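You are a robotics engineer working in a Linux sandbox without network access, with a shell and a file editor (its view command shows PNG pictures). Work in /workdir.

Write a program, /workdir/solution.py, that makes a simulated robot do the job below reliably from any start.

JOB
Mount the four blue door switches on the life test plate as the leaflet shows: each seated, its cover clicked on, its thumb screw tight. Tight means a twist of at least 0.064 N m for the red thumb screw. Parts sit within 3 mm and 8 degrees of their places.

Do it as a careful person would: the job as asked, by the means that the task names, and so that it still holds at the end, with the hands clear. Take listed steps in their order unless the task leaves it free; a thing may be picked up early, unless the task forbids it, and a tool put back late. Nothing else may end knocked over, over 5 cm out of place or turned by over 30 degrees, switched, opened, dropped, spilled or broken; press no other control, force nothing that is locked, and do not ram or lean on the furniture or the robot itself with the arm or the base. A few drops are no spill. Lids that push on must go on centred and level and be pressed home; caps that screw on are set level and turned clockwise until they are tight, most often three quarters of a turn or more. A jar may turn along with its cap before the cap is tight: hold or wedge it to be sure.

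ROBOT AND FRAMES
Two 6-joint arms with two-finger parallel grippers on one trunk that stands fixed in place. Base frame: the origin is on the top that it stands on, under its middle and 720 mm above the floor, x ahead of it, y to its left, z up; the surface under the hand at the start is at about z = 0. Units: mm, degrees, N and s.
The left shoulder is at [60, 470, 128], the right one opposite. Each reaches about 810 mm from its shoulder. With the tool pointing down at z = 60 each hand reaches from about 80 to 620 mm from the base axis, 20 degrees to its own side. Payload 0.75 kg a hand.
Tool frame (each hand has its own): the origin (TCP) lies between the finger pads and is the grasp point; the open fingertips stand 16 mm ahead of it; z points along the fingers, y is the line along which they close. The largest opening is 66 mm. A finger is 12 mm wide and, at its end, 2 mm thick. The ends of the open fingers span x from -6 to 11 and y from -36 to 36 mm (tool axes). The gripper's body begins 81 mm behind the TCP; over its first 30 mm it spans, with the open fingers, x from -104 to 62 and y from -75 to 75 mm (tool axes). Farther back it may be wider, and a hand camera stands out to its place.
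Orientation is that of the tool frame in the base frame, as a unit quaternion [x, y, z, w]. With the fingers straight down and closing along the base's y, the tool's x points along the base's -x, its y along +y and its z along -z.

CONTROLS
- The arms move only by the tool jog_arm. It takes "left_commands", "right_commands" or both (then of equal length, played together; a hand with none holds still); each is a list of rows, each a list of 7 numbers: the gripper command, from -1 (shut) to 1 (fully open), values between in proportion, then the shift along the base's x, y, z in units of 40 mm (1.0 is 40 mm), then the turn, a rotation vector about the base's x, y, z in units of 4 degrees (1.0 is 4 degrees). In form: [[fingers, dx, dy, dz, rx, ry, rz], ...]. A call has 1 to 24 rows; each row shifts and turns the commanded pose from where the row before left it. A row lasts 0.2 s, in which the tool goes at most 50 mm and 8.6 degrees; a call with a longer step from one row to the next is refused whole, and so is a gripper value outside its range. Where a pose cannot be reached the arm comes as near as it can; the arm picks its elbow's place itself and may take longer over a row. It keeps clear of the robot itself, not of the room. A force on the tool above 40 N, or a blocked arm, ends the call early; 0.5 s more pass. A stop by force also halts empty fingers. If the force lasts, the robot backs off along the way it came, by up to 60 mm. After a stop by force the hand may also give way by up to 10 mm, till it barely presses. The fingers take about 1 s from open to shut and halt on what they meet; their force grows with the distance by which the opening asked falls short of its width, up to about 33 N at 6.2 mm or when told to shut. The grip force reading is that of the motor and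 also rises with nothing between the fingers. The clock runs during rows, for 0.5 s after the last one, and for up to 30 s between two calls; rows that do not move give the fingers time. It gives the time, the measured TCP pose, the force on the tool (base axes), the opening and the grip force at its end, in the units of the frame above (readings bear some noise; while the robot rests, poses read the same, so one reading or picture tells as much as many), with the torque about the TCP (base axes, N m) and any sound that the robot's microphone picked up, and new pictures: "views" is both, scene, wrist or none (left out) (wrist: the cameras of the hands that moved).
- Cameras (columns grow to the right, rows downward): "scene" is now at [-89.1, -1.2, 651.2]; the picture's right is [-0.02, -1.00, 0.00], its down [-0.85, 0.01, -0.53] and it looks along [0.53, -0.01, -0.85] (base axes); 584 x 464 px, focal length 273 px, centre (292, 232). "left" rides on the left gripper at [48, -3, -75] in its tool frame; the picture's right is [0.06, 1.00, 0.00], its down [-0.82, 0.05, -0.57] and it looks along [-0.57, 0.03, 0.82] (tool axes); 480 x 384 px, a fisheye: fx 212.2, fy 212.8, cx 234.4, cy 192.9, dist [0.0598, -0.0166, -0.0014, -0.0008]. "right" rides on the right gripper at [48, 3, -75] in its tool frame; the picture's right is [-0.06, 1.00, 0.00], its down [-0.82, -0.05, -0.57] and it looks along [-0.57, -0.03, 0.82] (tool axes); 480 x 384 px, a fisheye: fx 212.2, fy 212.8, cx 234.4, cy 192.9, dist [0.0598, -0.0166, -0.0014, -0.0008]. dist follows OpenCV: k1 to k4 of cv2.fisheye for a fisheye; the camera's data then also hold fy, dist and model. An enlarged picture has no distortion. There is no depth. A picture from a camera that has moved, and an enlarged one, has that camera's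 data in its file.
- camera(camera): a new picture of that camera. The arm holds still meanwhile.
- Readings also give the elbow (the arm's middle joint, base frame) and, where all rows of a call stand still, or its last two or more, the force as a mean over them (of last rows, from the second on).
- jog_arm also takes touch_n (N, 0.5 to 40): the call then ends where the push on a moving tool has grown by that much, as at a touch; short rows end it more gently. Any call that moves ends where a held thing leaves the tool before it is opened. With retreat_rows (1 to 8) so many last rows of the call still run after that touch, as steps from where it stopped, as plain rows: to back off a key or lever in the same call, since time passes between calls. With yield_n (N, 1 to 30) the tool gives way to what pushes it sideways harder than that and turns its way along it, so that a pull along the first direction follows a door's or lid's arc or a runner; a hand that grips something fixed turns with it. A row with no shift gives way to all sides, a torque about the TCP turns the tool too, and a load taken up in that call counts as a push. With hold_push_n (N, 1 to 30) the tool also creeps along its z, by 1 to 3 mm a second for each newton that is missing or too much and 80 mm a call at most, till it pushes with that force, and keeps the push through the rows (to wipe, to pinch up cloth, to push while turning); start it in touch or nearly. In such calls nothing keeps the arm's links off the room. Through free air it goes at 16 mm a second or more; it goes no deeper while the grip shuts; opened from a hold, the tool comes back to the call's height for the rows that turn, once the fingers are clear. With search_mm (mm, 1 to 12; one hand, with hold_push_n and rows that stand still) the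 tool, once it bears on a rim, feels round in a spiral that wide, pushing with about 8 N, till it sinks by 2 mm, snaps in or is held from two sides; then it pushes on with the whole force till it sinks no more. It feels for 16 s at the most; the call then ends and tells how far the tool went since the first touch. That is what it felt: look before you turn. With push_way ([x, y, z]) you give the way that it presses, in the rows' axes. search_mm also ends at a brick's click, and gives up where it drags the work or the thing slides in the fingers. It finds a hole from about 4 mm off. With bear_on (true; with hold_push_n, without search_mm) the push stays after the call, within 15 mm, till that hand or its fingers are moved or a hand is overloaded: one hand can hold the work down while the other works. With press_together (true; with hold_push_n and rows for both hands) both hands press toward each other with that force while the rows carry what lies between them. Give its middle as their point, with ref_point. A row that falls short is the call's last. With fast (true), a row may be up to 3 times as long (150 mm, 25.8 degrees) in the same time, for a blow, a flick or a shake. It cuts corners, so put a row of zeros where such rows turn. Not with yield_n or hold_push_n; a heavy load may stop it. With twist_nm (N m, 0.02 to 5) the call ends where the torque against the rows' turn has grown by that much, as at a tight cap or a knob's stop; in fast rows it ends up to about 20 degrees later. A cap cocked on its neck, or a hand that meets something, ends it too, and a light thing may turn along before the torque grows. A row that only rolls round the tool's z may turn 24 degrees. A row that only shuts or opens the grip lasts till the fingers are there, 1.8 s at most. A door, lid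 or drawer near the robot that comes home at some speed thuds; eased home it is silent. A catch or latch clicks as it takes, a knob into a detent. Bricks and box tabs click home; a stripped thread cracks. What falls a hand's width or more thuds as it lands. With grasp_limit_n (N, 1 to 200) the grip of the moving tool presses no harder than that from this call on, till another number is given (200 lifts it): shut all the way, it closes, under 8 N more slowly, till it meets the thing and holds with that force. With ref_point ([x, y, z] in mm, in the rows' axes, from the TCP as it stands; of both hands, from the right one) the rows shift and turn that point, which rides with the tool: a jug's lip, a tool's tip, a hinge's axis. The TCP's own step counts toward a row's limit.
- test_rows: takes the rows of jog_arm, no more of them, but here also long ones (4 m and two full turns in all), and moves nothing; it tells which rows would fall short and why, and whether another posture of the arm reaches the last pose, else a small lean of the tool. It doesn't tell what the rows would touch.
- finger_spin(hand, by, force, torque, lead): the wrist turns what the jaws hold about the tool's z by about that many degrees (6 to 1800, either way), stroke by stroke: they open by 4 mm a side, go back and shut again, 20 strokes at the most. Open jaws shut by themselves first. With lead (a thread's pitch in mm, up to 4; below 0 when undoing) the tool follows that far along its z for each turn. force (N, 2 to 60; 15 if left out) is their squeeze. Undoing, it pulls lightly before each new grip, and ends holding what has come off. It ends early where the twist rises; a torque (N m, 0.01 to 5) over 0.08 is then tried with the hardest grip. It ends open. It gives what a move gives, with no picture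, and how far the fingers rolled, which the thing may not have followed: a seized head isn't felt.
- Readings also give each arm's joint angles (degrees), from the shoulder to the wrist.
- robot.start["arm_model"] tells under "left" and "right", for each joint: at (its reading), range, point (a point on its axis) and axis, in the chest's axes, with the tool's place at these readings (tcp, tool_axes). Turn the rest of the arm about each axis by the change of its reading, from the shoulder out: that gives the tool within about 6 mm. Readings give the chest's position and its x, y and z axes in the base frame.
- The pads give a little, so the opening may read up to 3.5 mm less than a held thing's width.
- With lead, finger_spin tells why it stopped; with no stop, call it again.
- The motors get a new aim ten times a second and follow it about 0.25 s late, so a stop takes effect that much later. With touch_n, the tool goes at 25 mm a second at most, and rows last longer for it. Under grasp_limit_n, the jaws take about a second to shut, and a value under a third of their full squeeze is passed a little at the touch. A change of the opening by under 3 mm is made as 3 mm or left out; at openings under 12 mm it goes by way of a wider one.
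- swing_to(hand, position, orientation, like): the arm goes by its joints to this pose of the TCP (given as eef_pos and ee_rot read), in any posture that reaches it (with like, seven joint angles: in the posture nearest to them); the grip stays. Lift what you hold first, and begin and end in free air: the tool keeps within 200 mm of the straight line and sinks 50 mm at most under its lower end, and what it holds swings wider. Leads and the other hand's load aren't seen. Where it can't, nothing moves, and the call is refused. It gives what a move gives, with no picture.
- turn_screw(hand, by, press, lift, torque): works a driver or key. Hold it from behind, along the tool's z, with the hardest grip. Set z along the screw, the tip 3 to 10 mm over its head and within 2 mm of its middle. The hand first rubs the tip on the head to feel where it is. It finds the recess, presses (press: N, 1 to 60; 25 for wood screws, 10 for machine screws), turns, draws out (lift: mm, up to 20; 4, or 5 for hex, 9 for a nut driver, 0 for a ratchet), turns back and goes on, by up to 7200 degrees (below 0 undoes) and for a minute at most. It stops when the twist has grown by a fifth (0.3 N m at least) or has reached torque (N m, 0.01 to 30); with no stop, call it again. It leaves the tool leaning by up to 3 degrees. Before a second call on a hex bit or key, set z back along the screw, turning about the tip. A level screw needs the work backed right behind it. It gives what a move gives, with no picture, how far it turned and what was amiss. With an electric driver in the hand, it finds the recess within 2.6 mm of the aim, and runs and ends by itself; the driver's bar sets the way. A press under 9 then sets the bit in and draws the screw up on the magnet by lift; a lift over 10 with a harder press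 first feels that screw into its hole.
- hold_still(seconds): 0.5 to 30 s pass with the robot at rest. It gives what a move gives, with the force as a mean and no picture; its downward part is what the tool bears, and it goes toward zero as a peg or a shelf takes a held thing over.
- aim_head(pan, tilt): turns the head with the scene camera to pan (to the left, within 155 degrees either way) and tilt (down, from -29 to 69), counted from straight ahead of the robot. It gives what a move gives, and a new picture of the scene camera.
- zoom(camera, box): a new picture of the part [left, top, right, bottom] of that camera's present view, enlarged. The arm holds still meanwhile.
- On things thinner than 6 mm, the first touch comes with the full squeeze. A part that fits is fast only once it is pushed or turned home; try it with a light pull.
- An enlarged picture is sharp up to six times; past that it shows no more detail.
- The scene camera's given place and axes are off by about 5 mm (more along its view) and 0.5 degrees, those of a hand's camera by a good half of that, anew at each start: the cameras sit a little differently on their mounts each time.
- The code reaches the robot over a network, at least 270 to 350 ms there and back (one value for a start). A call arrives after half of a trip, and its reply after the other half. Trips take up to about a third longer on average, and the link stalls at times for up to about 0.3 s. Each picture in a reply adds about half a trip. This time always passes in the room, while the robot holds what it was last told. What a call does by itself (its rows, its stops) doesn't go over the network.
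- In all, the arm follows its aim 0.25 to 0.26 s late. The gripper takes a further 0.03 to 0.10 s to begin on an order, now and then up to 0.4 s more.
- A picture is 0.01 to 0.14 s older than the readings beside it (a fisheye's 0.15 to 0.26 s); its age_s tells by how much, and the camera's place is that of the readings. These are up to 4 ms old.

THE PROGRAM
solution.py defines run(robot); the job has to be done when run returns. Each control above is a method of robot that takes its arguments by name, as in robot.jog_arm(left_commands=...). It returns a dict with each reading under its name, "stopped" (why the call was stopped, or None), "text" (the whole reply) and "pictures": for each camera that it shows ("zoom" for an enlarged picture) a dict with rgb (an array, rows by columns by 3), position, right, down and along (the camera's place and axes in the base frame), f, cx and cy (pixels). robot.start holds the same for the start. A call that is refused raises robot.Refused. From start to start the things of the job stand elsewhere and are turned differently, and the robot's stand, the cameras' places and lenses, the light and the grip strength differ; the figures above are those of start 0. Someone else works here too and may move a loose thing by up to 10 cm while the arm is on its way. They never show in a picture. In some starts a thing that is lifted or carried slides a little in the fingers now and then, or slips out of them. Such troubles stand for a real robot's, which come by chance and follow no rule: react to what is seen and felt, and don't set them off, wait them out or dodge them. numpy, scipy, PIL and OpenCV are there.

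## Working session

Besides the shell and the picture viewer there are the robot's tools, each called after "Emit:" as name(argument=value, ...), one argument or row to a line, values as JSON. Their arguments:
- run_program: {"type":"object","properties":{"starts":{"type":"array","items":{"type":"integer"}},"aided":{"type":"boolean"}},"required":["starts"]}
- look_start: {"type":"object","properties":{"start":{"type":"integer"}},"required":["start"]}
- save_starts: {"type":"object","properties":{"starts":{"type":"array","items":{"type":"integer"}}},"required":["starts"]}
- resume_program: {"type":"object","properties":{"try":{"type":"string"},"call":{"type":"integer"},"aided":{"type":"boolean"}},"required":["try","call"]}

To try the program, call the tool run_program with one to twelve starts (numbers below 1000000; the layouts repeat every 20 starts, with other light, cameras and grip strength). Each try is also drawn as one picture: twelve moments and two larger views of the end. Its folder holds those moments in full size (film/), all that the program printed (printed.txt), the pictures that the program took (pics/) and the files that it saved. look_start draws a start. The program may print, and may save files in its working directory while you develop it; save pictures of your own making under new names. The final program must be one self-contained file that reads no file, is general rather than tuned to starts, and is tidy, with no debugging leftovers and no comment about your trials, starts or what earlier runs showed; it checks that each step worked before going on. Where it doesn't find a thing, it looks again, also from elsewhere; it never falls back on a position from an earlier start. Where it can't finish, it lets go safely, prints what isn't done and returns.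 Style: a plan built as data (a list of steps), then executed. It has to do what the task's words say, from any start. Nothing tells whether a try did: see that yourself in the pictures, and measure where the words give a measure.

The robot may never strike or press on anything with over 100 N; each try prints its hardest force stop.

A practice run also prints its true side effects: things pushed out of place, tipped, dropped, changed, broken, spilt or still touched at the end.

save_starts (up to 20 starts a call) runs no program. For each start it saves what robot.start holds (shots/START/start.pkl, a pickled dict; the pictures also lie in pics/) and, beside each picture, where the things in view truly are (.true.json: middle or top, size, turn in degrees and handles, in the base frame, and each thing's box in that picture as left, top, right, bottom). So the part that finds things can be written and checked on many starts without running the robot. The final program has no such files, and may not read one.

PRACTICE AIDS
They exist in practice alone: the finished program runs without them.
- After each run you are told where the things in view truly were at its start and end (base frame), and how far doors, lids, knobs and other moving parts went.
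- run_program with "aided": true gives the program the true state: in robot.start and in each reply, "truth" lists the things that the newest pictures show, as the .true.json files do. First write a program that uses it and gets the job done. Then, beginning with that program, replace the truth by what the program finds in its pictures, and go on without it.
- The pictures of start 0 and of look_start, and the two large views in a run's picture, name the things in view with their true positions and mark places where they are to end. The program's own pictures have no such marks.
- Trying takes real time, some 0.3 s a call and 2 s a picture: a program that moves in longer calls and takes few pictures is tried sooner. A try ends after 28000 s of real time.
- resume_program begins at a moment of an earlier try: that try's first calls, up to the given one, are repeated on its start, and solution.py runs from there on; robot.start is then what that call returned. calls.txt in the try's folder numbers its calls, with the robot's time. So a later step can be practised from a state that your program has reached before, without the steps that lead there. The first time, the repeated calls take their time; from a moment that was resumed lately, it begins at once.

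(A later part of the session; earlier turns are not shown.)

Emit:
run_program(
  starts=[31,32,33,34,35,37,38,39,41,42,45,47],
)

```text
start 31: the program ran to its end; ended at 1270 s after 526 calls; force stops 0; side effects: none; picture: runs/034_start31/film.png
truly, at the start (base frame, mm): blue door switch middle [261.0, 326.0, 8.0], turned -71.0 degrees; blue door switch middle [261.0, 162.0, 14.0], turned -46.0 degrees; blue door switch middle [208.0, 326.0, 8.0], turned -103.0 degrees; blue door switch middle [195.0, 170.0, 8.0], turned 21.0 degrees; grey switch cover middle [191.0, -21.0, 8.0], turned -34.0 degrees; red thumb screw middle [396.0, 185.0, 10.0], turned 64.0 degrees; grey switch cover middle [51.0, -77.0, 8.0], turned -33.0 degrees; red thumb screw middle [322.0, 394.0, 10.0], turned 115.0 degrees; grey switch cover middle [291.0, -211.0, 8.0], turned -157.0 degrees; red thumb screw middle [119.0, 111.0, 10.0], turned 53.0 degrees; grey switch cover middle [401.0, -144.0, 8.0], turned 6.0 degrees; red thumb screw middle [248.0, 25.0, 10.0], turned -114.0 degrees; black rubber boot middle [388.0, -570.0, 11.0], turned -90.0 degrees; leaflet middle [587.0, -470.0, 133.0], turned -90.0 degrees; brown switch housing middle [290.0, -568.0, 18.0], turned -78.0 degrees; coil spring middle [373.0, -319.0, 23.0], turned -90.0 degrees
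truly, at the end (base frame, mm): blue door switch middle [314.0, 24.0, 28.0], turned 1.0 degrees; blue door switch middle [314.0, -28.0, 28.0], turned 1.0 degrees; blue door switch middle [314.0, 76.0, 28.0], turned 0.0 degrees; blue door switch middle [314.0, 128.0, 28.0], turned 0.0 degrees; grey switch cover middle [314.0, 24.0, 45.0], turned 1.0 degrees; red thumb screw middle [396.0, 185.0, 10.0], turned 64.0 degrees; grey switch cover middle [314.0, 76.0, 45.0], turned 0.0 degrees; red thumb screw middle [322.0, 394.0, 10.0], turned 115.0 degrees; grey switch cover middle [291.0, -89.0, 10.0], turned -78.0 degrees; red thumb screw middle [119.0, 111.0, 10.0], turned 53.0 degrees; grey switch cover middle [314.0, -28.0, 45.0], turned 1.0 degrees; red thumb screw middle [248.0, 25.0, 10.0], turned -114.0 degrees; brown switch housing middle [290.0, -568.0, 18.0], turned -78.0 degrees; steel switch plate middle [314.0, -305.0, 21.0], turned -180.0 degrees; black rubber boot middle [388.0, -570.0, 11.0], turned -90.0 degrees; coil spring middle [373.0, -319.0, 23.0], turned -90.0 degrees
truly, parts that move: switch plunger slides from 0 (shut) to 8 (open) mm: 0 at the start, 0 to 7.3 on the way, 0 at the end; boot tip slides from 0 (shut) to 4 (open) mm: 0 at the start, 0 to 0 on the way, 0 at the end
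seat the switch at RL: dropped on purpose
seat the switch at FL: dropped on purpose
click on the cover at RR: dropped on purpose
click on the cover at FL: no cover is within reach
click on the cover at FL: no cover is within reach
click on the cover at FL: no cover is within reach
click on the cover at FL: the cover is not where it was
click on the cover at FL: no cover is within reach
not done: click on the cover at FL at 1270.0 calls 526

start 32: the program ran to its end; ended at 1638 s after 680 calls; force stops 0; side effects: none; picture: runs/034_start32/film.png
truly, at the start (base frame, mm): blue door switch middle [385.0, 271.0, 8.0], turned -172.0 degrees; blue door switch middle [157.0, 344.0, 14.0], turned -43.0 degrees; blue door switch middle [461.0, 332.0, 8.0], turned -23.0 degrees; blue door switch middle [383.0, 193.0, 8.0], turned 169.0 degrees; grey switch cover middle [167.0, 27.0, 8.0], turned 135.0 degrees; red thumb screw middle [461.0, 123.0, 10.0], turned 136.0 degrees; grey switch cover middle [205.0, -110.0, 8.0], turned 51.0 degrees; red thumb screw middle [434.0, -96.0, 10.0], turned 17.0 degrees; grey switch cover middle [150.0, 138.0, 8.0], turned -165.0 degrees; red thumb screw middle [285.0, 176.0, 10.0], turned -21.0 degrees; grey switch cover middle [327.0, -114.0, 8.0], turned -77.0 degrees; red thumb screw middle [247.0, 60.0, 10.0], turned -116.0 degrees; black rubber boot middle [388.0, -570.0, 11.0], turned -90.0 degrees; leaflet middle [587.0, -470.0, 133.0], turned -90.0 degrees; brown switch housing middle [290.0, -568.0, 18.0], turned -78.0 degrees; coil spring middle [373.0, -319.0, 23.0], turned -90.0 degrees
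truly, at the end (base frame, mm): blue door switch middle [183.0, 124.0, 8.0], turned 0.0 degrees; blue door switch middle [314.0, 128.0, 28.0], turned 0.0 degrees; blue door switch middle [313.0, 76.0, 28.0], turned 0.0 degrees; blue door switch middle [190.0, -28.0, 8.0], turned -90.0 degrees; grey switch cover middle [330.0, 95.0, 22.0], turned -14.0 degrees; red thumb screw middle [461.0, 123.0, 10.0], turned 136.0 degrees; grey switch cover middle [313.0, 2.0, 22.0], turned 7.0 degrees; red thumb screw middle [434.0, -96.0, 10.0], turned 17.0 degrees; grey switch cover middle [191.0, 124.0, 23.0], turned 0.0 degrees; red thumb screw middle [285.0, 176.0, 10.0], turned -21.0 degrees; grey switch cover middle [190.0, -39.0, 21.0], turned -90.0 degrees; red thumb screw middle [247.0, 60.0, 10.0], turned -116.0 degrees; brown switch housing middle [290.0, -568.0, 18.0], turned -78.0 degrees; steel switch plate middle [314.0, -305.0, 21.0], turned -180.0 degrees; black rubber boot middle [388.0, -570.0, 11.0], turned -90.0 degrees; coil spring middle [373.0, -319.0, 23.0], turned -90.0 degrees
truly, parts that move: switch plunger slides from 0 (shut) to 8 (open) mm: 0 at the start, 0 to 6.7 on the way, 0 at the end; boot tip slides from 0 (shut) to 4 (open) mm: 0 at the start, 0 to 0.1 on the way, 0 at the end
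seat the switch at RR: dropped on purpose
seat the switch at FR: dropped on purpose
click on the cover at RL: dropped on purpose
click on the cover at FR: dropped on purpose
click on the cover at FR: no cover is within reach
click on the cover at FR: the cover does not go into its place
click on the cover at FR: the cover does not go into its place
click on the cover at FR: the cover is not where it was
not done: click on the cover at FR at 1637.5 calls 680

start 33: the program ran to its end; ended at 1121 s after 495 calls; force stops 0; side effects: none; picture: runs/034_start33/film.png
truly, at the start (base frame, mm): blue door switch middle [294.0, 414.0, 8.0], turned 137.0 degrees; blue door switch middle [134.0, 46.0, 14.0], turned -39.0 degrees; blue door switch middle [216.0, 198.0, 8.0], turned 36.0 degrees; blue door switch middle [330.0, 336.0, 8.0], turned -174.0 degrees; grey switch cover middle [94.0, -180.0, 8.0], turned 0.0 degrees; red thumb screw middle [424.0, 90.0, 10.0], turned 128.0 degrees; grey switch cover middle [529.0, -203.0, 8.0], turned -72.0 degrees; red thumb screw middle [443.0, 343.0, 10.0], turned -172.0 degrees; grey switch cover middle [222.0, -165.0, 8.0], turned 95.0 degrees; red thumb screw middle [137.0, 120.0, 10.0], turned -6.0 degrees; grey switch cover middle [425.0, -89.0, 8.0], turned -78.0 degrees; red thumb screw middle [103.0, 162.0, 10.0], turned -5.0 degrees; leaflet middle [537.0, -470.0, 133.0], turned -90.0 degrees; black rubber boot middle [338.0, -570.0, 11.0], turned -90.0 degrees; coil spring middle [323.0, -319.0, 23.0], turned -90.0 degrees; switch plunger middle [296.0, 412.0, 32.0], slid to 0.0 (shut 0.0, open 8.0)
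truly, at the end (base frame, mm): blue door switch middle [264.0, 128.0, 28.0], turned 0.0 degrees; blue door switch middle [264.0, 76.0, 28.0], turned 0.0 degrees; blue door switch middle [348.0, 79.0, 21.0], turned 77.0 degrees; blue door switch middle [264.0, 24.0, 28.0], turned 0.0 degrees; grey switch cover middle [264.0, 24.0, 45.0], turned 0.0 degrees; red thumb screw middle [424.0, 90.0, 10.0], turned 128.0 degrees; grey switch cover middle [264.0, 76.0, 45.0], turned 0.0 degrees; red thumb screw middle [443.0, 343.0, 10.0], turned -172.0 degrees; grey switch cover middle [334.0, 83.0, 12.0], turned 77.0 degrees; red thumb screw middle [137.0, 120.0, 10.0], turned -6.0 degrees; grey switch cover middle [260.0, -1.0, 22.0], turned 0.0 degrees; red thumb screw middle [103.0, 162.0, 10.0], turned -5.0 degrees; brown switch housing middle [240.0, -568.0, 18.0], turned -78.0 degrees; black rubber boot middle [338.0, -570.0, 11.0], turned -90.0 degrees; steel switch plate middle [264.0, -305.0, 21.0], turned -180.0 degrees; coil spring middle [323.0, -319.0, 23.0], turned -90.0 degrees
truly, parts that move: switch plunger slides from 0 (shut) to 8 (open) mm: 0 at the start, 0 to 8 on the way, -0 at the end; boot tip slides from 0 (shut) to 4 (open) mm: 0 at the start, 0 to 0.2 on the way, 0.2 at the end
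seat the switch at RL: dropped on purpose
seat the switch at FR: dropped on purpose
click on the cover at RL: dropped on purpose
click on the cover at FL: the cover is not where it was
click on the cover at FL: no cover is within reach
click on the cover at FL: no cover is within reach
click on the cover at FL: no cover is within reach
click on the cover at FL: dropped on purpose
not done: click on the cover at FL at 1120.4 calls 495

start 34: the program ran to its end; ended at 511 s after 175 calls; force stops 0; side effects: none; picture: runs/034_start34/film.png
truly, at the start (base frame, mm): blue door switch middle [167.0, 166.0, 8.0], turned -40.0 degrees; blue door switch middle [170.0, 243.0, 14.0], turned 146.0 degrees; blue door switch middle [340.0, 177.0, 8.0], turned -161.0 degrees; blue door switch middle [83.0, 278.0, 8.0], turned -159.0 degrees; grey switch cover middle [368.0, -112.0, 8.0], turned 110.0 degrees; red thumb screw middle [307.0, -235.0, 10.0], turned 6.0 degrees; grey switch cover middle [168.0, 105.0, 8.0], turned -164.0 degrees; red thumb screw middle [299.0, -103.0, 10.0], turned 153.0 degrees; grey switch cover middle [458.0, 185.0, 8.0], turned 42.0 degrees; red thumb screw middle [466.0, -109.0, 10.0], turned -35.0 degrees; grey switch cover middle [228.0, -183.0, 8.0], turned -90.0 degrees; red thumb screw middle [139.0, -11.0, 10.0], turned 143.0 degrees; black rubber boot middle [388.0, -570.0, 11.0], turned -90.0 degrees; leaflet middle [587.0, -470.0, 133.0], turned -90.0 degrees; brown switch housing middle [290.0, -568.0, 18.0], turned -78.0 degrees; coil spring middle [373.0, -319.0, 23.0], turned -90.0 degrees
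truly, at the end (base frame, mm): blue door switch middle [167.0, 166.0, 8.0], turned -40.0 degrees; blue door switch middle [338.0, 12.0, 31.0], turned 15.0 degrees; blue door switch middle [340.0, 177.0, 8.0], turned -161.0 degrees; blue door switch middle [83.0, 278.0, 8.0], turned -159.0 degrees; grey switch cover middle [368.0, -112.0, 8.0], turned 110.0 degrees; red thumb screw middle [307.0, -235.0, 10.0], turned 6.0 degrees; grey switch cover middle [168.0, 105.0, 8.0], turned -164.0 degrees; red thumb screw middle [299.0, -103.0, 10.0], turned 153.0 degrees; grey switch cover middle [458.0, 185.0, 8.0], turned 42.0 degrees; red thumb screw middle [466.0, -109.0, 10.0], turned -35.0 degrees; grey switch cover middle [228.0, -183.0, 8.0], turned -90.0 degrees; red thumb screw middle [139.0, -11.0, 10.0], turned 143.0 degrees; brown switch housing middle [290.0, -568.0, 18.0], turned -78.0 degrees; black rubber boot middle [388.0, -570.0, 11.0], turned -90.0 degrees; steel switch plate middle [314.0, -305.0, 21.0], turned -180.0 degrees; coil spring middle [373.0, -319.0, 23.0], turned -90.0 degrees
truly, parts that move: boot tip slides from 0 (shut) to 4 (open) mm: 0 at the start, 0 to 0 on the way, 0 at the end; switch plunger slides from 0 (shut) to 8 (open) mm: 0 at the start, 0 to 2.4 on the way, 0.1 at the end
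seat the switch at RR: dropped on purpose
seat the switch at RR: the fingers shut to 22.4 mm on the switch
seat the switch at RR: the fingers shut to 24.6 mm on the switch
seat the switch at RR: the switch is not where it was
seat the switch at RR: no switch is within reach
not done: seat the switch at RR at 510.8 calls 175

start 35: the program ran to its end; ended at 2647 s after 994 calls; force stops 0; side effects: none; picture: runs/034_start35/film.png
truly, at the start (base frame, mm): blue door switch middle [245.0, 19.0, 8.0], turned -56.0 degrees; blue door switch middle [198.0, 300.0, 14.0], turned 55.0 degrees; blue door switch middle [342.0, 399.0, 8.0], turned 133.0 degrees; blue door switch middle [429.0, -68.0, 8.0], turned -14.0 degrees; grey switch cover middle [149.0, 96.0, 8.0], turned -81.0 degrees; red thumb screw middle [392.0, 334.0, 10.0], turned 18.0 degrees; grey switch cover middle [331.0, -135.0, 8.0], turned 71.0 degrees; red thumb screw middle [436.0, -204.0, 10.0], turned -78.0 degrees; grey switch cover middle [106.0, -53.0, 8.0], turned -45.0 degrees; red thumb screw middle [428.0, -128.0, 10.0], turned 84.0 degrees; grey switch cover middle [195.0, -264.0, 8.0], turned 149.0 degrees; red thumb screw middle [213.0, -32.0, 10.0], turned -174.0 degrees; screw holder middle [418.0, 50.0, 8.0], turned -90.0 degrees; switch carrier middle [343.0, 250.0, 8.0], turned -90.0 degrees; switch plunger middle [221.0, 20.0, 10.0], slid to 0.0 (shut 0.0, open 8.0); switch plunger middle [426.0, -67.0, 32.0], slid to 0.0 (shut 0.0, open 8.0)
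truly, at the end (base frame, mm): blue door switch middle [314.0, 24.0, 28.0], turned 0.0 degrees; blue door switch middle [314.0, 76.0, 28.0], turned -1.0 degrees; blue door switch middle [314.0, -28.0, 28.0], turned 0.0 degrees; blue door switch middle [314.0, 128.0, 28.0], turned 0.0 degrees; grey switch cover middle [308.0, 56.0, 22.0], turned 18.0 degrees; red thumb screw middle [392.0, 334.0, 10.0], turned 18.0 degrees; grey switch cover middle [314.0, 24.0, 45.0], turned 0.0 degrees; red thumb screw middle [436.0, -204.0, 10.0], turned -78.0 degrees; grey switch cover middle [314.0, 76.0, 45.0], turned 0.0 degrees; red thumb screw middle [428.0, -128.0, 10.0], turned 84.0 degrees; grey switch cover middle [314.0, -28.0, 45.0], turned 0.0 degrees; red thumb screw middle [213.0, -32.0, 10.0], turned -174.0 degrees; brown switch housing middle [290.0, -568.0, 18.0], turned -78.0 degrees; steel switch plate middle [314.0, -305.0, 21.0], turned -180.0 degrees; black rubber boot middle [388.0, -570.0, 11.0], turned -90.0 degrees; red tape gun middle [162.0, 662.0, 29.0], turned 6.0 degrees
truly, parts that move: switch plunger slides from 0 (shut) to 8 (open) mm: 0 at the start, 0 to 7.2 on the way, 0 at the end; boot tip slides from 0 (shut) to 4 (open) mm: 0 at the start, 0 to 0 on the way, 0 at the end
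find the plate and the parts: the plate is not in view
seat the switch at RR: dropped on purpose
seat the switch at RR: the part slipped out of the right hand
seat the switch at RL: dropped on purpose
seat the switch at RL: the part slipped out of the right hand
seat the switch at RL: the switch is not where it was
seat the switch at RL: the part slipped out of the right hand
seat the switch at FL: the part slipped out of the left hand
seat the switch at FL: the fingers shut to 27.8 mm on the switch
seat the switch at FL: the part slipped out of the left hand
click on the cover at RL: dropped on purpose
click on the cover at RL: the cover is not where it was
click on the cover at FR: dropped on purpose
click on the cover at FL: no cover is within reach
click on the cover at FL: the cover is not where it was
click on the cover at FL: the cover is not where it was
click on the cover at FL: no cover is within reach
click on the cover at FL: the cover is not where it was
not done: click on the cover at FL at 2646.6 calls 994

start 37: the program ran to its end; ended at 925 s after 349 calls; force stops 0; side effects: none; picture: runs/034_start37/film.png
truly, at the start (base frame, mm): blue door switch middle [177.0, 326.0, 8.0], turned 36.0 degrees; blue door switch middle [199.0, 84.0, 14.0], turned 76.0 degrees; blue door switch middle [254.0, 44.0, 8.0], turned 101.0 degrees; blue door switch middle [168.0, 172.0, 11.0], turned 109.0 degrees; grey switch cover middle [295.0, -99.0, 8.0], turned 165.0 degrees; red thumb screw middle [394.0, 248.0, 10.0], turned -135.0 degrees; grey switch cover middle [427.0, -111.0, 8.0], turned -47.0 degrees; red thumb screw middle [478.0, 294.0, 10.0], turned -89.0 degrees; grey switch cover middle [457.0, -261.0, 8.0],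 turned -85.0 degrees; red thumb screw middle [382.0, 101.0, 10.0], turned -15.0 degrees; grey switch cover middle [252.0, -193.0, 8.0], turned -2.0 degrees; red thumb screw middle [445.0, 170.0, 10.0], turned 77.0 degrees; switch plunger middle [255.0, 41.0, 32.0], slid to 0.0 (shut 0.0, open 8.0); boot tip middle [308.0, -103.0, 18.0], slid to 0.0 (shut 0.0, open 4.0); switch plunger middle [195.0, 70.0, 34.0], slid to 0.0 (shut 0.0, open 8.0); screw holder middle [418.0, 50.0, 8.0], turned -90.0 degrees
truly, at the end (base frame, mm): blue door switch middle [313.0, -28.0, 28.0], turned 0.0 degrees; blue door switch middle [314.0, 76.0, 28.0], turned 0.0 degrees; blue door switch middle [314.0, 24.0, 28.0], turned 0.0 degrees; blue door switch middle [372.0, 50.0, 8.0], turned -149.0 degrees; grey switch cover middle [295.0, -99.0, 8.0], turned 165.0 degrees; red thumb screw middle [394.0, 248.0, 10.0], turned -135.0 degrees; grey switch cover middle [427.0, -111.0, 8.0], turned -47.0 degrees; red thumb screw middle [478.0, 294.0, 10.0], turned -89.0 degrees; grey switch cover middle [457.0, -261.0, 8.0], turned -85.0 degrees; red thumb screw middle [380.0, 95.0, 10.0], turned -105.0 degrees; grey switch cover middle [252.0, -193.0, 8.0], turned -2.0 degrees; red thumb screw middle [445.0, 170.0, 10.0], turned 77.0 degrees; brown switch housing middle [290.0, -568.0, 18.0], turned -78.0 degrees; steel switch plate middle [314.0, -305.0, 21.0], turned -180.0 degrees; black rubber boot middle [388.0, -570.0, 11.0], turned -90.0 degrees; coil spring middle [373.0, -319.0, 23.0], turned -90.0 degrees
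truly, parts that move: switch plunger slides from 0 (shut) to 8 (open) mm: 0 at the start, 0 to 0 on the way, 0 at the end; boot tip slides from 0 (shut) to 4 (open) mm: 0 at the start, 0 to 0 on the way, 0 at the end
seat the switch at RR: dropped on purpose
seat the switch at FR: dropped on purpose
seat the switch at FR: no switch is within reach
seat the switch at FR: the fingers shut to 0.0 mm on the switch
seat the switch at FL: no switch is within reach
seat the switch at FL: no switch is within reach
seat the switch at FL: no switch is within reach
seat the switch at FL: no switch is within reach
seat the switch at FL: no switch is within reach
not done: seat the switch at FL at 924.6 calls 349

start 38: the program ran to its end; ended at 956 s after 401 calls; force stops 0; side effects: none; picture: runs/034_start38/film.png
truly, at the start (base frame, mm): blue door switch middle [420.0, 329.0, 13.0], turned -78.0 degrees; blue door switch middle [269.0, 422.0, 8.0], turned 131.0 degrees; blue door switch middle [113.0, 239.0, 8.0], turned 142.0 degrees; blue door switch middle [403.0, 250.0, 8.0], turned 115.0 degrees; grey switch cover middle [145.0, -116.0, 8.0], turned -128.0 degrees; red thumb screw middle [220.0, 123.0, 10.0], turned -143.0 degrees; grey switch cover middle [187.0, 4.0, 8.0], turned -68.0 degrees; red thumb screw middle [508.0, -121.0, 10.0], turned -23.0 degrees; grey switch cover middle [192.0, 196.0, 8.0], turned 70.0 degrees; red thumb screw middle [294.0, -140.0, 10.0], turned 84.0 degrees; grey switch cover middle [366.0, -178.0, 8.0], turned -148.0 degrees; red thumb screw middle [339.0, -93.0, 10.0], turned 100.0 degrees; boot tip middle [182.0, 17.0, 18.0], slid to 0.0 (shut 0.0, open 4.0); boot tip middle [154.0, -105.0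, 18.0], slid to 0.0 (shut 0.0, open 4.0); screw holder middle [418.0, 100.0, 8.0], turned -90.0 degrees; boot tip middle [378.0, -170.0, 18.0], slid to 0.0 (shut 0.0, open 4.0)
truly, at the end (base frame, mm): blue door switch middle [314.0, 22.0, 28.0], turned 0.0 degrees; blue door switch middle [314.0, 74.0, 28.0], turned 0.0 degrees; blue door switch middle [314.0, 126.0, 28.0], turned 0.0 degrees; blue door switch middle [284.0, -65.0, 8.0], turned -52.0 degrees; grey switch cover middle [145.0, -116.0, 8.0], turned -128.0 degrees; red thumb screw middle [220.0, 123.0, 10.0], turned -143.0 degrees; grey switch cover middle [187.0, 4.0, 8.0], turned -68.0 degrees; red thumb screw middle [508.0, -121.0, 10.0], turned -23.0 degrees; grey switch cover middle [192.0, 196.0, 8.0], turned 70.0 degrees; red thumb screw middle [294.0, -140.0, 10.0], turned 84.0 degrees; grey switch cover middle [366.0, -178.0, 8.0], turned -148.0 degrees; red thumb screw middle [339.0, -93.0, 10.0], turned 100.0 degrees; brown switch housing middle [290.0, -518.0, 18.0], turned -78.0 degrees; black rubber boot middle [388.0, -520.0, 11.0], turned -90.0 degrees; switch carrier middle [343.0, 300.0, 8.0], turned -90.0 degrees; steel switch plate middle [314.0, -255.0, 21.0], turned -180.0 degrees
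truly, parts that move: boot tip slides from 0 (shut) to 4 (open) mm: 0 at the start, 0 to 0 on the way, 0 at the end; switch plunger slides from 0 (shut) to 8 (open) mm: 0 at the start, 0 to 0 on the way, 0 at the end
seat the switch at RR: dropped on purpose
seat the switch at RR: the part slipped out of the left hand
seat the switch at RL: dropped on purpose
seat the switch at FL: the fingers do not get round the switch
seat the switch at FL: the fingers do not get round the switch
seat the switch at FL: the fingers do not get round the switch
seat the switch at FL: the fingers do not get round the switch
seat the switch at FL: the fingers shut to 0.0 mm on the switch
not done: seat the switch at FL at 956.2 calls 401

start 39: the program ran to its end; ended at 1007 s after 464 calls; force stops 0; side effects: none; picture: runs/034_start39/film.png
truly, at the start (base frame, mm): blue door switch middle [280.0, 371.0, 8.0], turned 112.0 degrees; blue door switch middle [470.0, 190.0, 14.0], turned -90.0 degrees; blue door switch middle [394.0, 309.0, 8.0], turned -99.0 degrees; blue door switch middle [374.0, 125.0, 8.0], turned -72.0 degrees; grey switch cover middle [338.0, -95.0, 8.0], turned 110.0 degrees; red thumb screw middle [381.0, 54.0, 10.0], turned -104.0 degrees; grey switch cover middle [428.0, -138.0, 8.0], turned 20.0 degrees; red thumb screw middle [377.0, -23.0, 10.0], turned -164.0 degrees; grey switch cover middle [228.0, -30.0, 8.0], turned -68.0 degrees; red thumb screw middle [184.0, 43.0, 10.0], turned -35.0 degrees; grey switch cover middle [282.0, -139.0, 8.0], turned 60.0 degrees; red thumb screw middle [125.0, 37.0, 10.0], turned -100.0 degrees; boot tip middle [223.0, -18.0, 18.0], slid to 0.0 (shut 0.0, open 4.0); switch plunger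 middle [281.0, 368.0, 32.0], slid to 0.0 (shut 0.0, open 8.0); switch carrier middle [343.0, 250.0, 8.0], turned -90.0 degrees; boot tip middle [343.0, -108.0, 18.0], slid to 0.0 (shut 0.0, open 4.0)
truly, at the end (base frame, mm): blue door switch middle [314.0, 76.0, 28.0], turned 0.0 degrees; blue door switch middle [314.0, -28.0, 28.0], turned 0.0 degrees; blue door switch middle [314.0, 24.0, 28.0], turned 0.0 degrees; blue door switch middle [314.0, 128.0, 28.0], turned 0.0 degrees; grey switch cover middle [314.0, 24.0, 45.0], turned 0.0 degrees; red thumb screw middle [381.0, 54.0, 10.0], turned -104.0 degrees; grey switch cover middle [296.0, 0.0, 20.0], turned -2.0 degrees; red thumb screw middle [377.0, -23.0, 10.0], turned -164.0 degrees; grey switch cover middle [314.0, 76.0, 45.0], turned 0.0 degrees; red thumb screw middle [184.0, 43.0, 10.0], turned -35.0 degrees; grey switch cover middle [314.0, -28.0, 45.0], turned 0.0 degrees; red thumb screw middle [125.0, 37.0, 10.0], turned -100.0 degrees; brown switch housing middle [290.0, -568.0, 18.0], turned -78.0 degrees; steel switch plate middle [314.0, -305.0, 21.0], turned -180.0 degrees; black rubber boot middle [388.0, -570.0, 11.0], turned -90.0 degrees; small kit board middle [338.0, -305.0, 11.0], turned -90.0 degrees
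truly, parts that move: boot tip slides from 0 (shut) to 4 (open) mm: 0 at the start, 0 to 0 on the way, 0 at the end; switch plunger slides from 0 (shut) to 8 (open) mm: 0 at the start, 0 to 0 on the way, 0 at the end
seat the switch at RL: the part slipped out of the left hand
seat the switch at FR: dropped on purpose
seat the switch at FL: dropped on purpose
click on the cover at RL: dropped on purpose
click on the cover at FL: the left arm was held up (out of reach)
click on the cover at FL: the left arm was held up (out of reach)
click on the cover at FL: the left arm was held up (out of reach)
click on the cover at FL: the cover is not where it was
click on the cover at FL: no cover is within reach
not done: click on the cover at FL at 1007.1 calls 464

start 41: the program ran to its end; ended at 1032 s after 386 calls; force stops 0; side effects: none; picture: runs/034_start41/film.png
truly, at the start (base frame, mm): blue door switch middle [357.0, -12.0, 20.0], turned -142.0 degrees; blue door switch middle [444.0, 254.0, 14.0], turned -103.0 degrees; blue door switch middle [382.0, 310.0, 8.0], turned 101.0 degrees; blue door switch middle [205.0, 62.0, 8.0], turned -87.0 degrees; grey switch cover middle [367.0, 60.0, 8.0], turned -89.0 degrees; red thumb screw middle [292.0, -173.0, 10.0], turned 103.0 degrees; grey switch cover middle [214.0, -88.0, 8.0], turned -60.0 degrees; red thumb screw middle [249.0, 99.0, 10.0], turned -106.0 degrees; grey switch cover middle [369.0, 136.0, 8.0], turned -101.0 degrees; red thumb screw middle [324.0, -113.0, 10.0], turned -128.0 degrees; grey switch cover middle [345.0, -228.0, 8.0], turned 99.0 degrees; red thumb screw middle [423.0, -179.0, 10.0], turned 84.0 degrees; boot tip middle [367.0, 74.0, 18.0], slid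 to 0.0 (shut 0.0, open 4.0); boot tip middle [372.0, 149.0, 18.0], slid to 0.0 (shut 0.0, open 4.0); switch plunger middle [373.0, -3.0, 35.0], slid to 0.0 (shut 0.0, open 8.0); screw holder middle [418.0, 50.0, 8.0], turned -90.0 degrees
truly, at the end (base frame, mm): blue door switch middle [314.0, 76.0, 28.0], turned 0.0 degrees; blue door switch middle [381.0, 99.0, 12.0], turned -72.0 degrees; blue door switch middle [314.0, 24.0, 28.0], turned 0.0 degrees; blue door switch middle [314.0, -28.0, 28.0], turned 0.0 degrees; grey switch cover middle [367.0, 60.0, 8.0], turned -89.0 degrees; red thumb screw middle [292.0, -173.0, 10.0], turned 103.0 degrees; grey switch cover middle [214.0, -88.0, 8.0], turned -60.0 degrees; red thumb screw middle [249.0, 99.0, 10.0], turned -106.0 degrees; grey switch cover middle [369.0, 136.0, 8.0], turned -101.0 degrees; red thumb screw middle [324.0, -113.0, 10.0], turned -128.0 degrees; grey switch cover middle [345.0, -228.0, 8.0], turned 99.0 degrees; red thumb screw middle [423.0, -179.0, 10.0], turned 84.0 degrees; brown switch housing middle [290.0, -568.0, 18.0], turned -78.0 degrees; black rubber boot middle [388.0, -570.0, 11.0], turned -90.0 degrees; steel switch plate middle [314.0, -305.0, 21.0], turned -180.0 degrees; red tape gun middle [162.0, 662.0, 29.0], turned 6.0 degrees
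truly, parts that move: boot tip slides from 0 (shut) to 4 (open) mm: 0 at the start, 0 to 0 on the way, 0 at the end; switch plunger slides from 0 (shut) to 8 (open) mm: 0 at the start, 0 to 0.6 on the way, 0 at the end
seat the switch at RL: dropped on purpose
seat the switch at FL: dropped on purpose
seat the switch at FL: the fingers shut to 0.0 mm on the switch
seat the switch at FL: no switch is within reach
seat the switch at FL: no switch is within reach
seat the switch at FL: no switch is in view
not done: seat the switch at FL at 1031.7 calls 386

start 42: the program ran to its end; ended at 560 s after 234 calls; force stops 0; side effects: none; picture: runs/034_start42/film.png
truly, at the start (base frame, mm): blue door switch middle [411.0, 161.0, 8.0], turned -18.0 degrees; blue door switch middle [150.0, 214.0, 14.0], turned -38.0 degrees; blue door switch middle [329.0, 375.0, 8.0], turned -138.0 degrees; blue door switch middle [280.0, 208.0, 11.0], turned 74.0 degrees; grey switch cover middle [146.0, -42.0, 8.0], turned -11.0 degrees; red thumb screw middle [376.0, -29.0, 10.0], turned 104.0 degrees; grey switch cover middle [243.0, -158.0, 8.0], turned 90.0 degrees; red thumb screw middle [242.0, 93.0, 10.0], turned -23.0 degrees; grey switch cover middle [157.0, 86.0, 8.0], turned 8.0 degrees; red thumb screw middle [436.0, -68.0, 10.0], turned -12.0 degrees; grey switch cover middle [347.0, -138.0, 8.0], turned -17.0 degrees; red thumb screw middle [153.0, -175.0, 10.0], turned 54.0 degrees; switch plunger middle [277.0, 200.0, 34.0], slid to 0.0 (shut 0.0, open 8.0); boot tip middle [334.0, -134.0, 18.0], slid to 0.0 (shut 0.0, open 4.0); switch plunger middle [409.0, 162.0, 32.0], slid to 0.0 (shut 0.0, open 8.0); switch carrier middle [362.0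, 256.0, 8.0], turned -85.0 degrees
truly, at the end (base frame, mm): blue door switch middle [314.0, 24.0, 28.0], turned 0.0 degrees; blue door switch middle [379.0, -12.0, 17.0], turned -122.0 degrees; blue door switch middle [314.0, 76.0, 28.0], turned 0.0 degrees; blue door switch middle [314.0, -28.0, 28.0], turned 0.0 degrees; grey switch cover middle [146.0, -42.0, 8.0], turned -11.0 degrees; red thumb screw middle [388.0, -24.0, 8.0], turned 20.0 degrees; grey switch cover middle [243.0, -158.0, 8.0], turned 90.0 degrees; red thumb screw middle [242.0, 93.0, 10.0], turned -23.0 degrees; grey switch cover middle [157.0, 86.0, 8.0], turned 8.0 degrees; red thumb screw middle [436.0, -68.0, 10.0], turned -12.0 degrees; grey switch cover middle [347.0, -138.0, 8.0], turned -17.0 degrees; red thumb screw middle [153.0, -175.0, 10.0], turned 54.0 degrees; brown switch housing middle [290.0, -568.0, 18.0], turned -78.0 degrees; steel switch plate middle [314.0, -305.0, 21.0], turned -180.0 degrees; black rubber boot middle [388.0, -570.0, 11.0], turned -90.0 degrees; coil spring middle [373.0, -319.0, 23.0], turned -90.0 degrees
truly, parts that move: switch plunger slides from 0 (shut) to 8 (open) mm: 0 at the start, 0 to 0 on the way, 0 at the end; boot tip slides from 0 (shut) to 4 (open) mm: 0 at the start, 0 to 0 on the way, 0 at the end
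seat the switch at RR: dropped on purpose
seat the switch at FL: no switch is within reach
seat the switch at FL: no switch is within reach
seat the switch at FL: no switch is within reach
seat the switch at FL: no switch is within reach
seat the switch at FL: no switch is within reach
not done: seat the switch at FL at 559.7 calls 234

start 45: the program ran to its end; ended at 2561 s after 1086 calls; force stops 0; side effects: none; picture: runs/034_start45/film.png
truly, at the start (base frame, mm): blue door switch middle [299.0, 405.0, 8.0], turned 83.0 degrees; blue door switch middle [44.0, 110.0, 14.0], turned -106.0 degrees; blue door switch middle [288.0, 179.0, 8.0], turned 101.0 degrees; blue door switch middle [367.0, 174.0, 8.0], turned -49.0 degrees; grey switch cover middle [82.0, -6.0, 8.0], turned -97.0 degrees; red thumb screw middle [187.0, 329.0, 10.0], turned -176.0 degrees; grey switch cover middle [250.0, -116.0, 8.0], turned -28.0 degrees; red thumb screw middle [98.0, -149.0, 10.0], turned -10.0 degrees; grey switch cover middle [352.0, -135.0, 8.0], turned -21.0 degrees; red thumb screw middle [284.0, 12.0, 10.0], turned 42.0 degrees; grey switch cover middle [345.0, -195.0, 8.0], turned -165.0 degrees; red thumb screw middle [147.0, -30.0, 10.0], turned -120.0 degrees; screw holder middle [318.0, 50.0, 8.0], turned -90.0 degrees; boot tip middle [238.0, -109.0, 18.0], slid to 0.0 (shut 0.0, open 4.0); boot tip middle [339.0, -130.0, 18.0], slid to 0.0 (shut 0.0, open 4.0); switch plunger middle [299.0, 402.0, 32.0], slid to 0.0 (shut 0.0, open 8.0)
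truly, at the end (base frame, mm): blue door switch middle [214.0, 24.0, 28.0], turned 0.0 degrees; blue door switch middle [214.0, 76.0, 28.0], turned 0.0 degrees; blue door switch middle [214.0, -28.0, 28.0], turned 0.0 degrees; blue door switch middle [214.0, 129.0, 28.0], turned 3.0 degrees; grey switch cover middle [337.0, -99.0, 8.0], turned 1.0 degrees; red thumb screw middle [187.0, 329.0, 10.0], turned -176.0 degrees; grey switch cover middle [214.0, 24.0, 45.0], turned 0.0 degrees; red thumb screw middle [98.0, -149.0, 10.0], turned -10.0 degrees; grey switch cover middle [232.0, 46.0, 25.0], turned -24.0 degrees; red thumb screw middle [284.0, 10.0, 10.0], turned 42.0 degrees; grey switch cover middle [214.0, -28.0, 45.0], turned 0.0 degrees; red thumb screw middle [147.0, -30.0, 10.0], turned -120.0 degrees; brown switch housing middle [190.0, -568.0, 18.0], turned -78.0 degrees; black rubber boot middle [288.0, -570.0, 11.0], turned -90.0 degrees; coil spring middle [273.0, -319.0, 23.0], turned -90.0 degrees; steel switch plate middle [214.0, -305.0, 21.0], turned -180.0 degrees
truly, parts that move: boot tip slides from 0 (shut) to 4 (open) mm: 0 at the start, 0 to 0.3 on the way, 0 at the end; switch plunger slides from 0 (shut) to 8 (open) mm: 0 at the start, 0 to 7.1 on the way, 0 at the end
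seat the switch at FR: dropped on purpose
seat the switch at FL: dropped on purpose
seat the switch at FL: no switch is in view
seat the switch at FL: no switch is in view
click on the cover at RL: dropped on purpose
click on the cover at FR: dropped on purpose
click on the cover at FR: the cover is not where it was
click on the cover at FR: the cover does not go into its place
click on the cover at FR: the cover does not go into its place
click on the cover at FR: the cover does not go into its place
not done: click on the cover at FR at 2561.2 calls 1086

start 47: the program ran to its end; ended at 1515 s after 746 calls; force stops 0; side effects: none; picture: runs/034_start47/film.png
truly, at the start (base frame, mm): blue door switch middle [169.0, 131.0, 8.0], turned 72.0 degrees; blue door switch middle [110.0, 106.0, 14.0], turned 76.0 degrees; blue door switch middle [359.0, 252.0, 11.0], turned -169.0 degrees; blue door switch middle [155.0, 255.0, 8.0], turned -45.0 degrees; grey switch cover middle [342.0, -129.0, 8.0], turned -175.0 degrees; red thumb screw middle [345.0, 14.0, 10.0], turned -111.0 degrees; grey switch cover middle [451.0, -169.0, 8.0], turned 52.0 degrees; red thumb screw middle [256.0, 192.0, 13.0], turned -163.0 degrees; grey switch cover middle [236.0, 41.0, 8.0], turned 89.0 degrees; red thumb screw middle [431.0, -74.0, 10.0], turned -32.0 degrees; grey switch cover middle [263.0, -61.0, 8.0], turned -124.0 degrees; red thumb screw middle [361.0, -28.0, 10.0], turned 163.0 degrees; switch plunger middle [366.0, 253.0, 34.0], slid to 0.0 (shut 0.0, open 8.0); boot tip middle [356.0, -128.0, 18.0], slid to 0.0 (shut 0.0, open 4.0); boot tip middle [271.0, -49.0, 18.0], slid to 0.0 (shut 0.0, open 4.0); white plunger middle [373.0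, -193.0, 19.0], turned -90.0 degrees
truly, at the end (base frame, mm): blue door switch middle [314.0, 228.0, 28.0], turned 0.0 degrees; blue door switch middle [313.0, 176.0, 28.0], turned 0.0 degrees; blue door switch middle [314.0, 72.0, 28.0], turned 1.0 degrees; blue door switch middle [314.0, 124.0, 28.0], turned 1.0 degrees; grey switch cover middle [309.0, 203.0, 20.0], turned -176.0 degrees; red thumb screw middle [345.0, 14.0, 10.0], turned -111.0 degrees; grey switch cover middle [314.0, 124.0, 45.0], turned 1.0 degrees; red thumb screw middle [256.0, 192.0, 13.0], turned -163.0 degrees; grey switch cover middle [186.0, 141.0, 8.0], turned 60.0 degrees; red thumb screw middle [431.0, -74.0, 10.0], turned -32.0 degrees; grey switch cover middle [314.0, 72.0, 45.0], turned 0.0 degrees; red thumb screw middle [361.0, -28.0, 10.0], turned 163.0 degrees; brown switch housing middle [290.0, -468.0, 18.0], turned -78.0 degrees; black rubber boot middle [388.0, -470.0, 11.0], turned -90.0 degrees; switch carrier middle [343.0, 350.0, 8.0], turned -90.0 degrees; switch plunger middle [300.0, 228.0, 47.0], slid to 0.0 (shut 0.0, open 8.0)
truly, parts that move: switch plunger slides from 0 (shut) to 8 (open) mm: 0 at the start, 0 to 8 on the way, 0 at the end; boot tip slides from 0 (shut) to 4 (open) mm: 0 at the start, 0 to 1.1 on the way, 0 at the end
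seat the switch at RR: dropped on purpose
seat the switch at FR: dropped on purpose
click on the cover at RL: dropped on purpose
click on the cover at FR: dropped on purpose
click on the cover at FR: the cover is not where it was
click on the cover at FR: the cover does not go into its place
click on the cover at FR: the cover is not where it was
click on the cover at FR: the cover does not go into its place
not done: click on the cover at FR at 1514.4 calls 746
```

```bash
cd /workdir; wc -l src/*.py; cat mk.sh; cat src/a_geometry.py src/b_body.py
```

```text
   84 src/a_geometry.py
  112 src/b_body.py
  142 src/c_models.py
  250 src/d_vision.py
  241 src/e_arm.py
  236 src/f_survey.py
  280 src/g_plan.py
  428 src/h_job.py
 1773 total
#!/bin/bash
# usage: mk.sh 'extra args for dev_run'   - snapshot the sources and write a development solution.py
d=/workdir/snap/$(date +%H%M%S); mkdir -p $d; cp /workdir/src/*.py $d/
cat > /workdir/solution.py <<EOT
import os, sys
os.environ['SRC']='$d'; os.environ['OMP_NUM_THREADS']=os.environ['OPENBLAS_NUM_THREADS']='1'
sys.path.insert(0,'/workdir/dev')
import hooks
def run(robot): hooks.dev_run(robot,$1)
EOT
import itertools
from collections import Counter
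from collections.abc import Callable
from dataclasses import dataclass, replace
from functools import cache, cached_property, partial

import cv2
import numpy as np
from numpy.linalg import inv, norm
from scipy.optimize import least_squares
from scipy.spatial import ConvexHull
from scipy.spatial.transform import Rotation

cv2.setNumThreads(1)


# ---------------------------------------------------------------- geometry (mm, degrees)

UP = np.array([0.0, 0.0, 1.0])


def rot(vector):
    """Rotation matrix of a rotation vector."""
    return cv2.Rodrigues(np.radians(np.asarray(vector, float)))[0]


def rotvec(matrix):
    return Rotation.from_matrix(matrix[:3, :3]).as_rotvec(degrees=True)


def pose(rotation=np.eye(3), position=(0, 0, 0)):
    matrix = np.eye(4)
    matrix[:3, :3], matrix[:3, 3] = rotation, position
    return matrix


def shift(x=0.0, y=0.0, z=0.0):
    return pose(position=(x, y, z))


def turn(x=0.0, y=0.0, z=0.0):
    return pose(rot((x, y, z)))


def twist(values):
    """The pose given by a shift and a rotation vector."""
    return pose(rot(values[3:]), values[:3])


def apply(frame, points):
    return np.asarray(points, float) @ frame[:3, :3].T + frame[:3, 3]


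def unit(vectors):
    return vectors / np.maximum(norm(vectors, axis=-1, keepdims=True), 1e-9)


def angle_between(a, b):
    return np.degrees(np.arccos(np.clip(unit(np.asarray(a, float)) @ unit(np.asarray(b, float)), -1, 1)))


def least_turn(a, b):
    """The smallest rotation that takes direction a to direction b."""
    return rot(unit(np.cross(a, b)) * angle_between(a, b))


def turned_about(frame, rotation, point):
    """The frame after a rotation about a point."""
    return shift(*point) @ pose(rotation) @ shift(*-np.asarray(point)) @ frame


def gap(a, b):
    """Distance and angle between two poses."""
    return norm(a[:3, 3] - b[:3, 3]), norm(rotvec(a[:3, :3] @ b[:3, :3].T))


def close(frames, other, distance, angle):
    """Which of the poses lie within a distance and an angle of another."""
    cosine = ((frames[..., :3, :3] * other[:3, :3]).sum((-1, -2)) - 1) / 2
    return (norm(frames[..., :3, 3] - other[:3, 3], axis=-1) < distance) & (cosine > np.cos(np.radians(angle)))


def blend(a, b, share):
    return pose(rot(rotvec(b[:3, :3] @ a[:3, :3].T) * share) @ a[:3, :3], a[:3, 3] + (b[:3, 3] - a[:3, 3]) * share)


# ---------------------------------------------------------------- solid models

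ANY, BLUE, RED, GREEN, DARK, GREY, STEEL, MIRROR = range(8)   # what a surface looks like


def box(x0, x1, y0, y1, z0, z1):
    return np.array(list(itertools.product((x0, x1), (y0, y1), (z0, z1))), float)


def arc(x, y, radius, start=0, span=360, count=24):
    angles = np.radians(start + np.linspace(0, span, count, endpoint=span < 360))
    return np.c_[x + radius * np.cos(angles), y + radius * np.sin(angles)]


def at_height(outline, z):
    return np.c_[outline, np.full(len(outline), z)]


def prism(outline, z0, z1):
    return np.vstack([at_height(outline, z0), at_height(outline, z1)])


def lathe(x, y, *profile, count=24):
    """Corners of a round solid about a vertical axis; the profile lists (radius, z)."""
    return np.vstack([at_height(arc(x, y, radius, count=count), z) for radius, z in profile])


class Body:
    """A thing made of convex solids, (corners, stuff) each, with level rings that mark its holes."""

    def __init__(self, solids, rings=(), spacing=1.5):
        self.solids = [corners for corners, _ in solids]
        self.stuff = [stuff for _, stuff in solids]
        self.corners = np.vstack([*self.solids, *rings])
        self.planes, self.balls, edges, first = [], [], [], 0
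        for corners in self.solids:
            hull = ConvexHull(corners)
            self.planes.append(np.unique(hull.equations.round(5), axis=0))
            middle = (corners.min(0) + corners.max(0)) / 2
            self.balls.append((middle, norm(corners - middle, axis=1).max()))
            for face, (triangle, others) in enumerate(zip(hull.simplices, hull.neighbors)):
                for k, other in enumerate(others):
                    normals = hull.equations[[face, other], :3]
                    if face < other and normals[0] @ normals[1] < 0.9999:
                        edges.append((*(first + np.delete(triangle, k)), normals, False))
            first += len(corners)
        for ring in rings:
            edges += [(first + k, first + (k + 1) % len(ring), np.array([UP, UP]), True) for k in range(len(ring))]
            first += len(ring)
        samples = []
        for i, j, normals, is_ring in edges:
            length = norm(self.corners[j] - self.corners[i])
            count = max(1, round(length / spacing))
            samples += [(i, j, (k + 0.5) / count, length / count, normals, is_ring) for k in range(count)]
        self.i, self.j, self.share, self.length, self.normals, self.is_ring = map(np.array, zip(*samples))
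        run = self.corners[self.j] - self.corners[self.i]
        self.points, self.tangents = self.corners[self.i] + run * self.share[:, None], unit(run)
        self.sharp = self.is_ring | ((self.normals[:, 0] * self.normals[:, 1]).sum(1) < 0.85)
        self.low, self.high = self.corners.min(0), self.corners.max(0)
        self.middle, self.bounds = (self.low + self.high) / 2, box(*np.c_[self.low, self.high].ravel())

    def cast(self, origin, rays):
        """Range, stuff and surface normal of what each unit ray meets first."""
        ranges, stuff, normals = np.full(len(rays), np.inf), np.full(len(rays), ANY), np.zeros((len(rays), 3))
        for planes, (middle, radius), material in zip(self.planes, self.balls, self.stuff):
            offset = middle - origin
            near = np.flatnonzero(offset @ offset - (rays @ offset) ** 2 <= radius ** 2)
            if not len(near):
                continue
            slope = rays[near] @ planes[:, :3].T
            slope[np.abs(slope) < 1e-9] = 1e-9
            reach = -(planes[:, :3] @ origin + planes[:, 3]) / slope
            entries = np.where(slope < 0, reach, -np.inf)
            entry = entries.max(1)
            hit = (entry < np.where(slope > 0, reach, np.inf).min(1)) & (entry > 0) & (entry < ranges[near])
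            near = near[hit]
            ranges[near], stuff[near], normals[near] = entry[hit], material, planes[entries[hit].argmax(1), :3]
        return ranges, stuff, normals

    def distance(self, points, most=30.0):
        """How far each point lies outside, up to most; below zero inside."""
        distances = np.zeros(len(points)) + most
        near = np.flatnonzero((np.abs(points - self.middle) - (self.high - self.low) / 2).max(1) < most)
        for planes in self.planes if len(near) else ():
            distances[near] = np.minimum(distances[near], (points[near] @ planes[:, :3].T + planes[:, 3]).max(1))
        return distances

    def outline(self, eye, screens=()):
        """Edge samples that an eye sees past the screens, (body, pose) each, and the stuff on their two sides."""
        sight = self.points - eye
        facing = np.einsum("nkd,nd->nk", self.normals, sight) < 0
        index = np.flatnonzero(np.where(self.sharp, facing.any(1), facing[:, 0] != facing[:, 1]))
        ranges, rays = norm(sight[index], axis=1), unit(sight[index])
        across = np.cross(rays, self.tangents[index])
        keep = (self.cast(eye, rays)[0] > ranges - 0.4) & (norm(across, axis=1) > 0.3)
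        for body, frame in screens:
            keep &= body.cast(apply(inv(frame), eye), rays @ frame[:3, :3])[0] > ranges
        index, across = index[keep], unit(across[keep])
        sides = np.vstack([sight[index] - 0.3 * across, sight[index] + 0.3 * across])
        ranges, stuff, normals = (v.reshape(2, len(index), *v.shape[1:]) for v in self.cast(eye, unit(sides)))
        creased = ((normals[0] * normals[1]).sum(1) < 0.85) & (stuff[0] != MIRROR) & (stuff[0] != DARK)
        stepped = np.abs(np.minimum(ranges[0], 1e4) - np.minimum(ranges[1], 1e4)) > 2.5
        keep = self.is_ring[index] | (stuff[0] != stuff[1]) | ((stuff[0] != ANY) & (creased | stepped))
        stuff[:, self.is_ring[index]] = ANY
        return index[keep], across[keep], stuff[:, keep]


def near(things, point, reach):
    """Those of the things, (body, pose) each, that come within reach of a point."""
    return [(body, frame) for body, frame in things if body.distance(apply(inv(frame), [point]), reach)[0] < reach]
```

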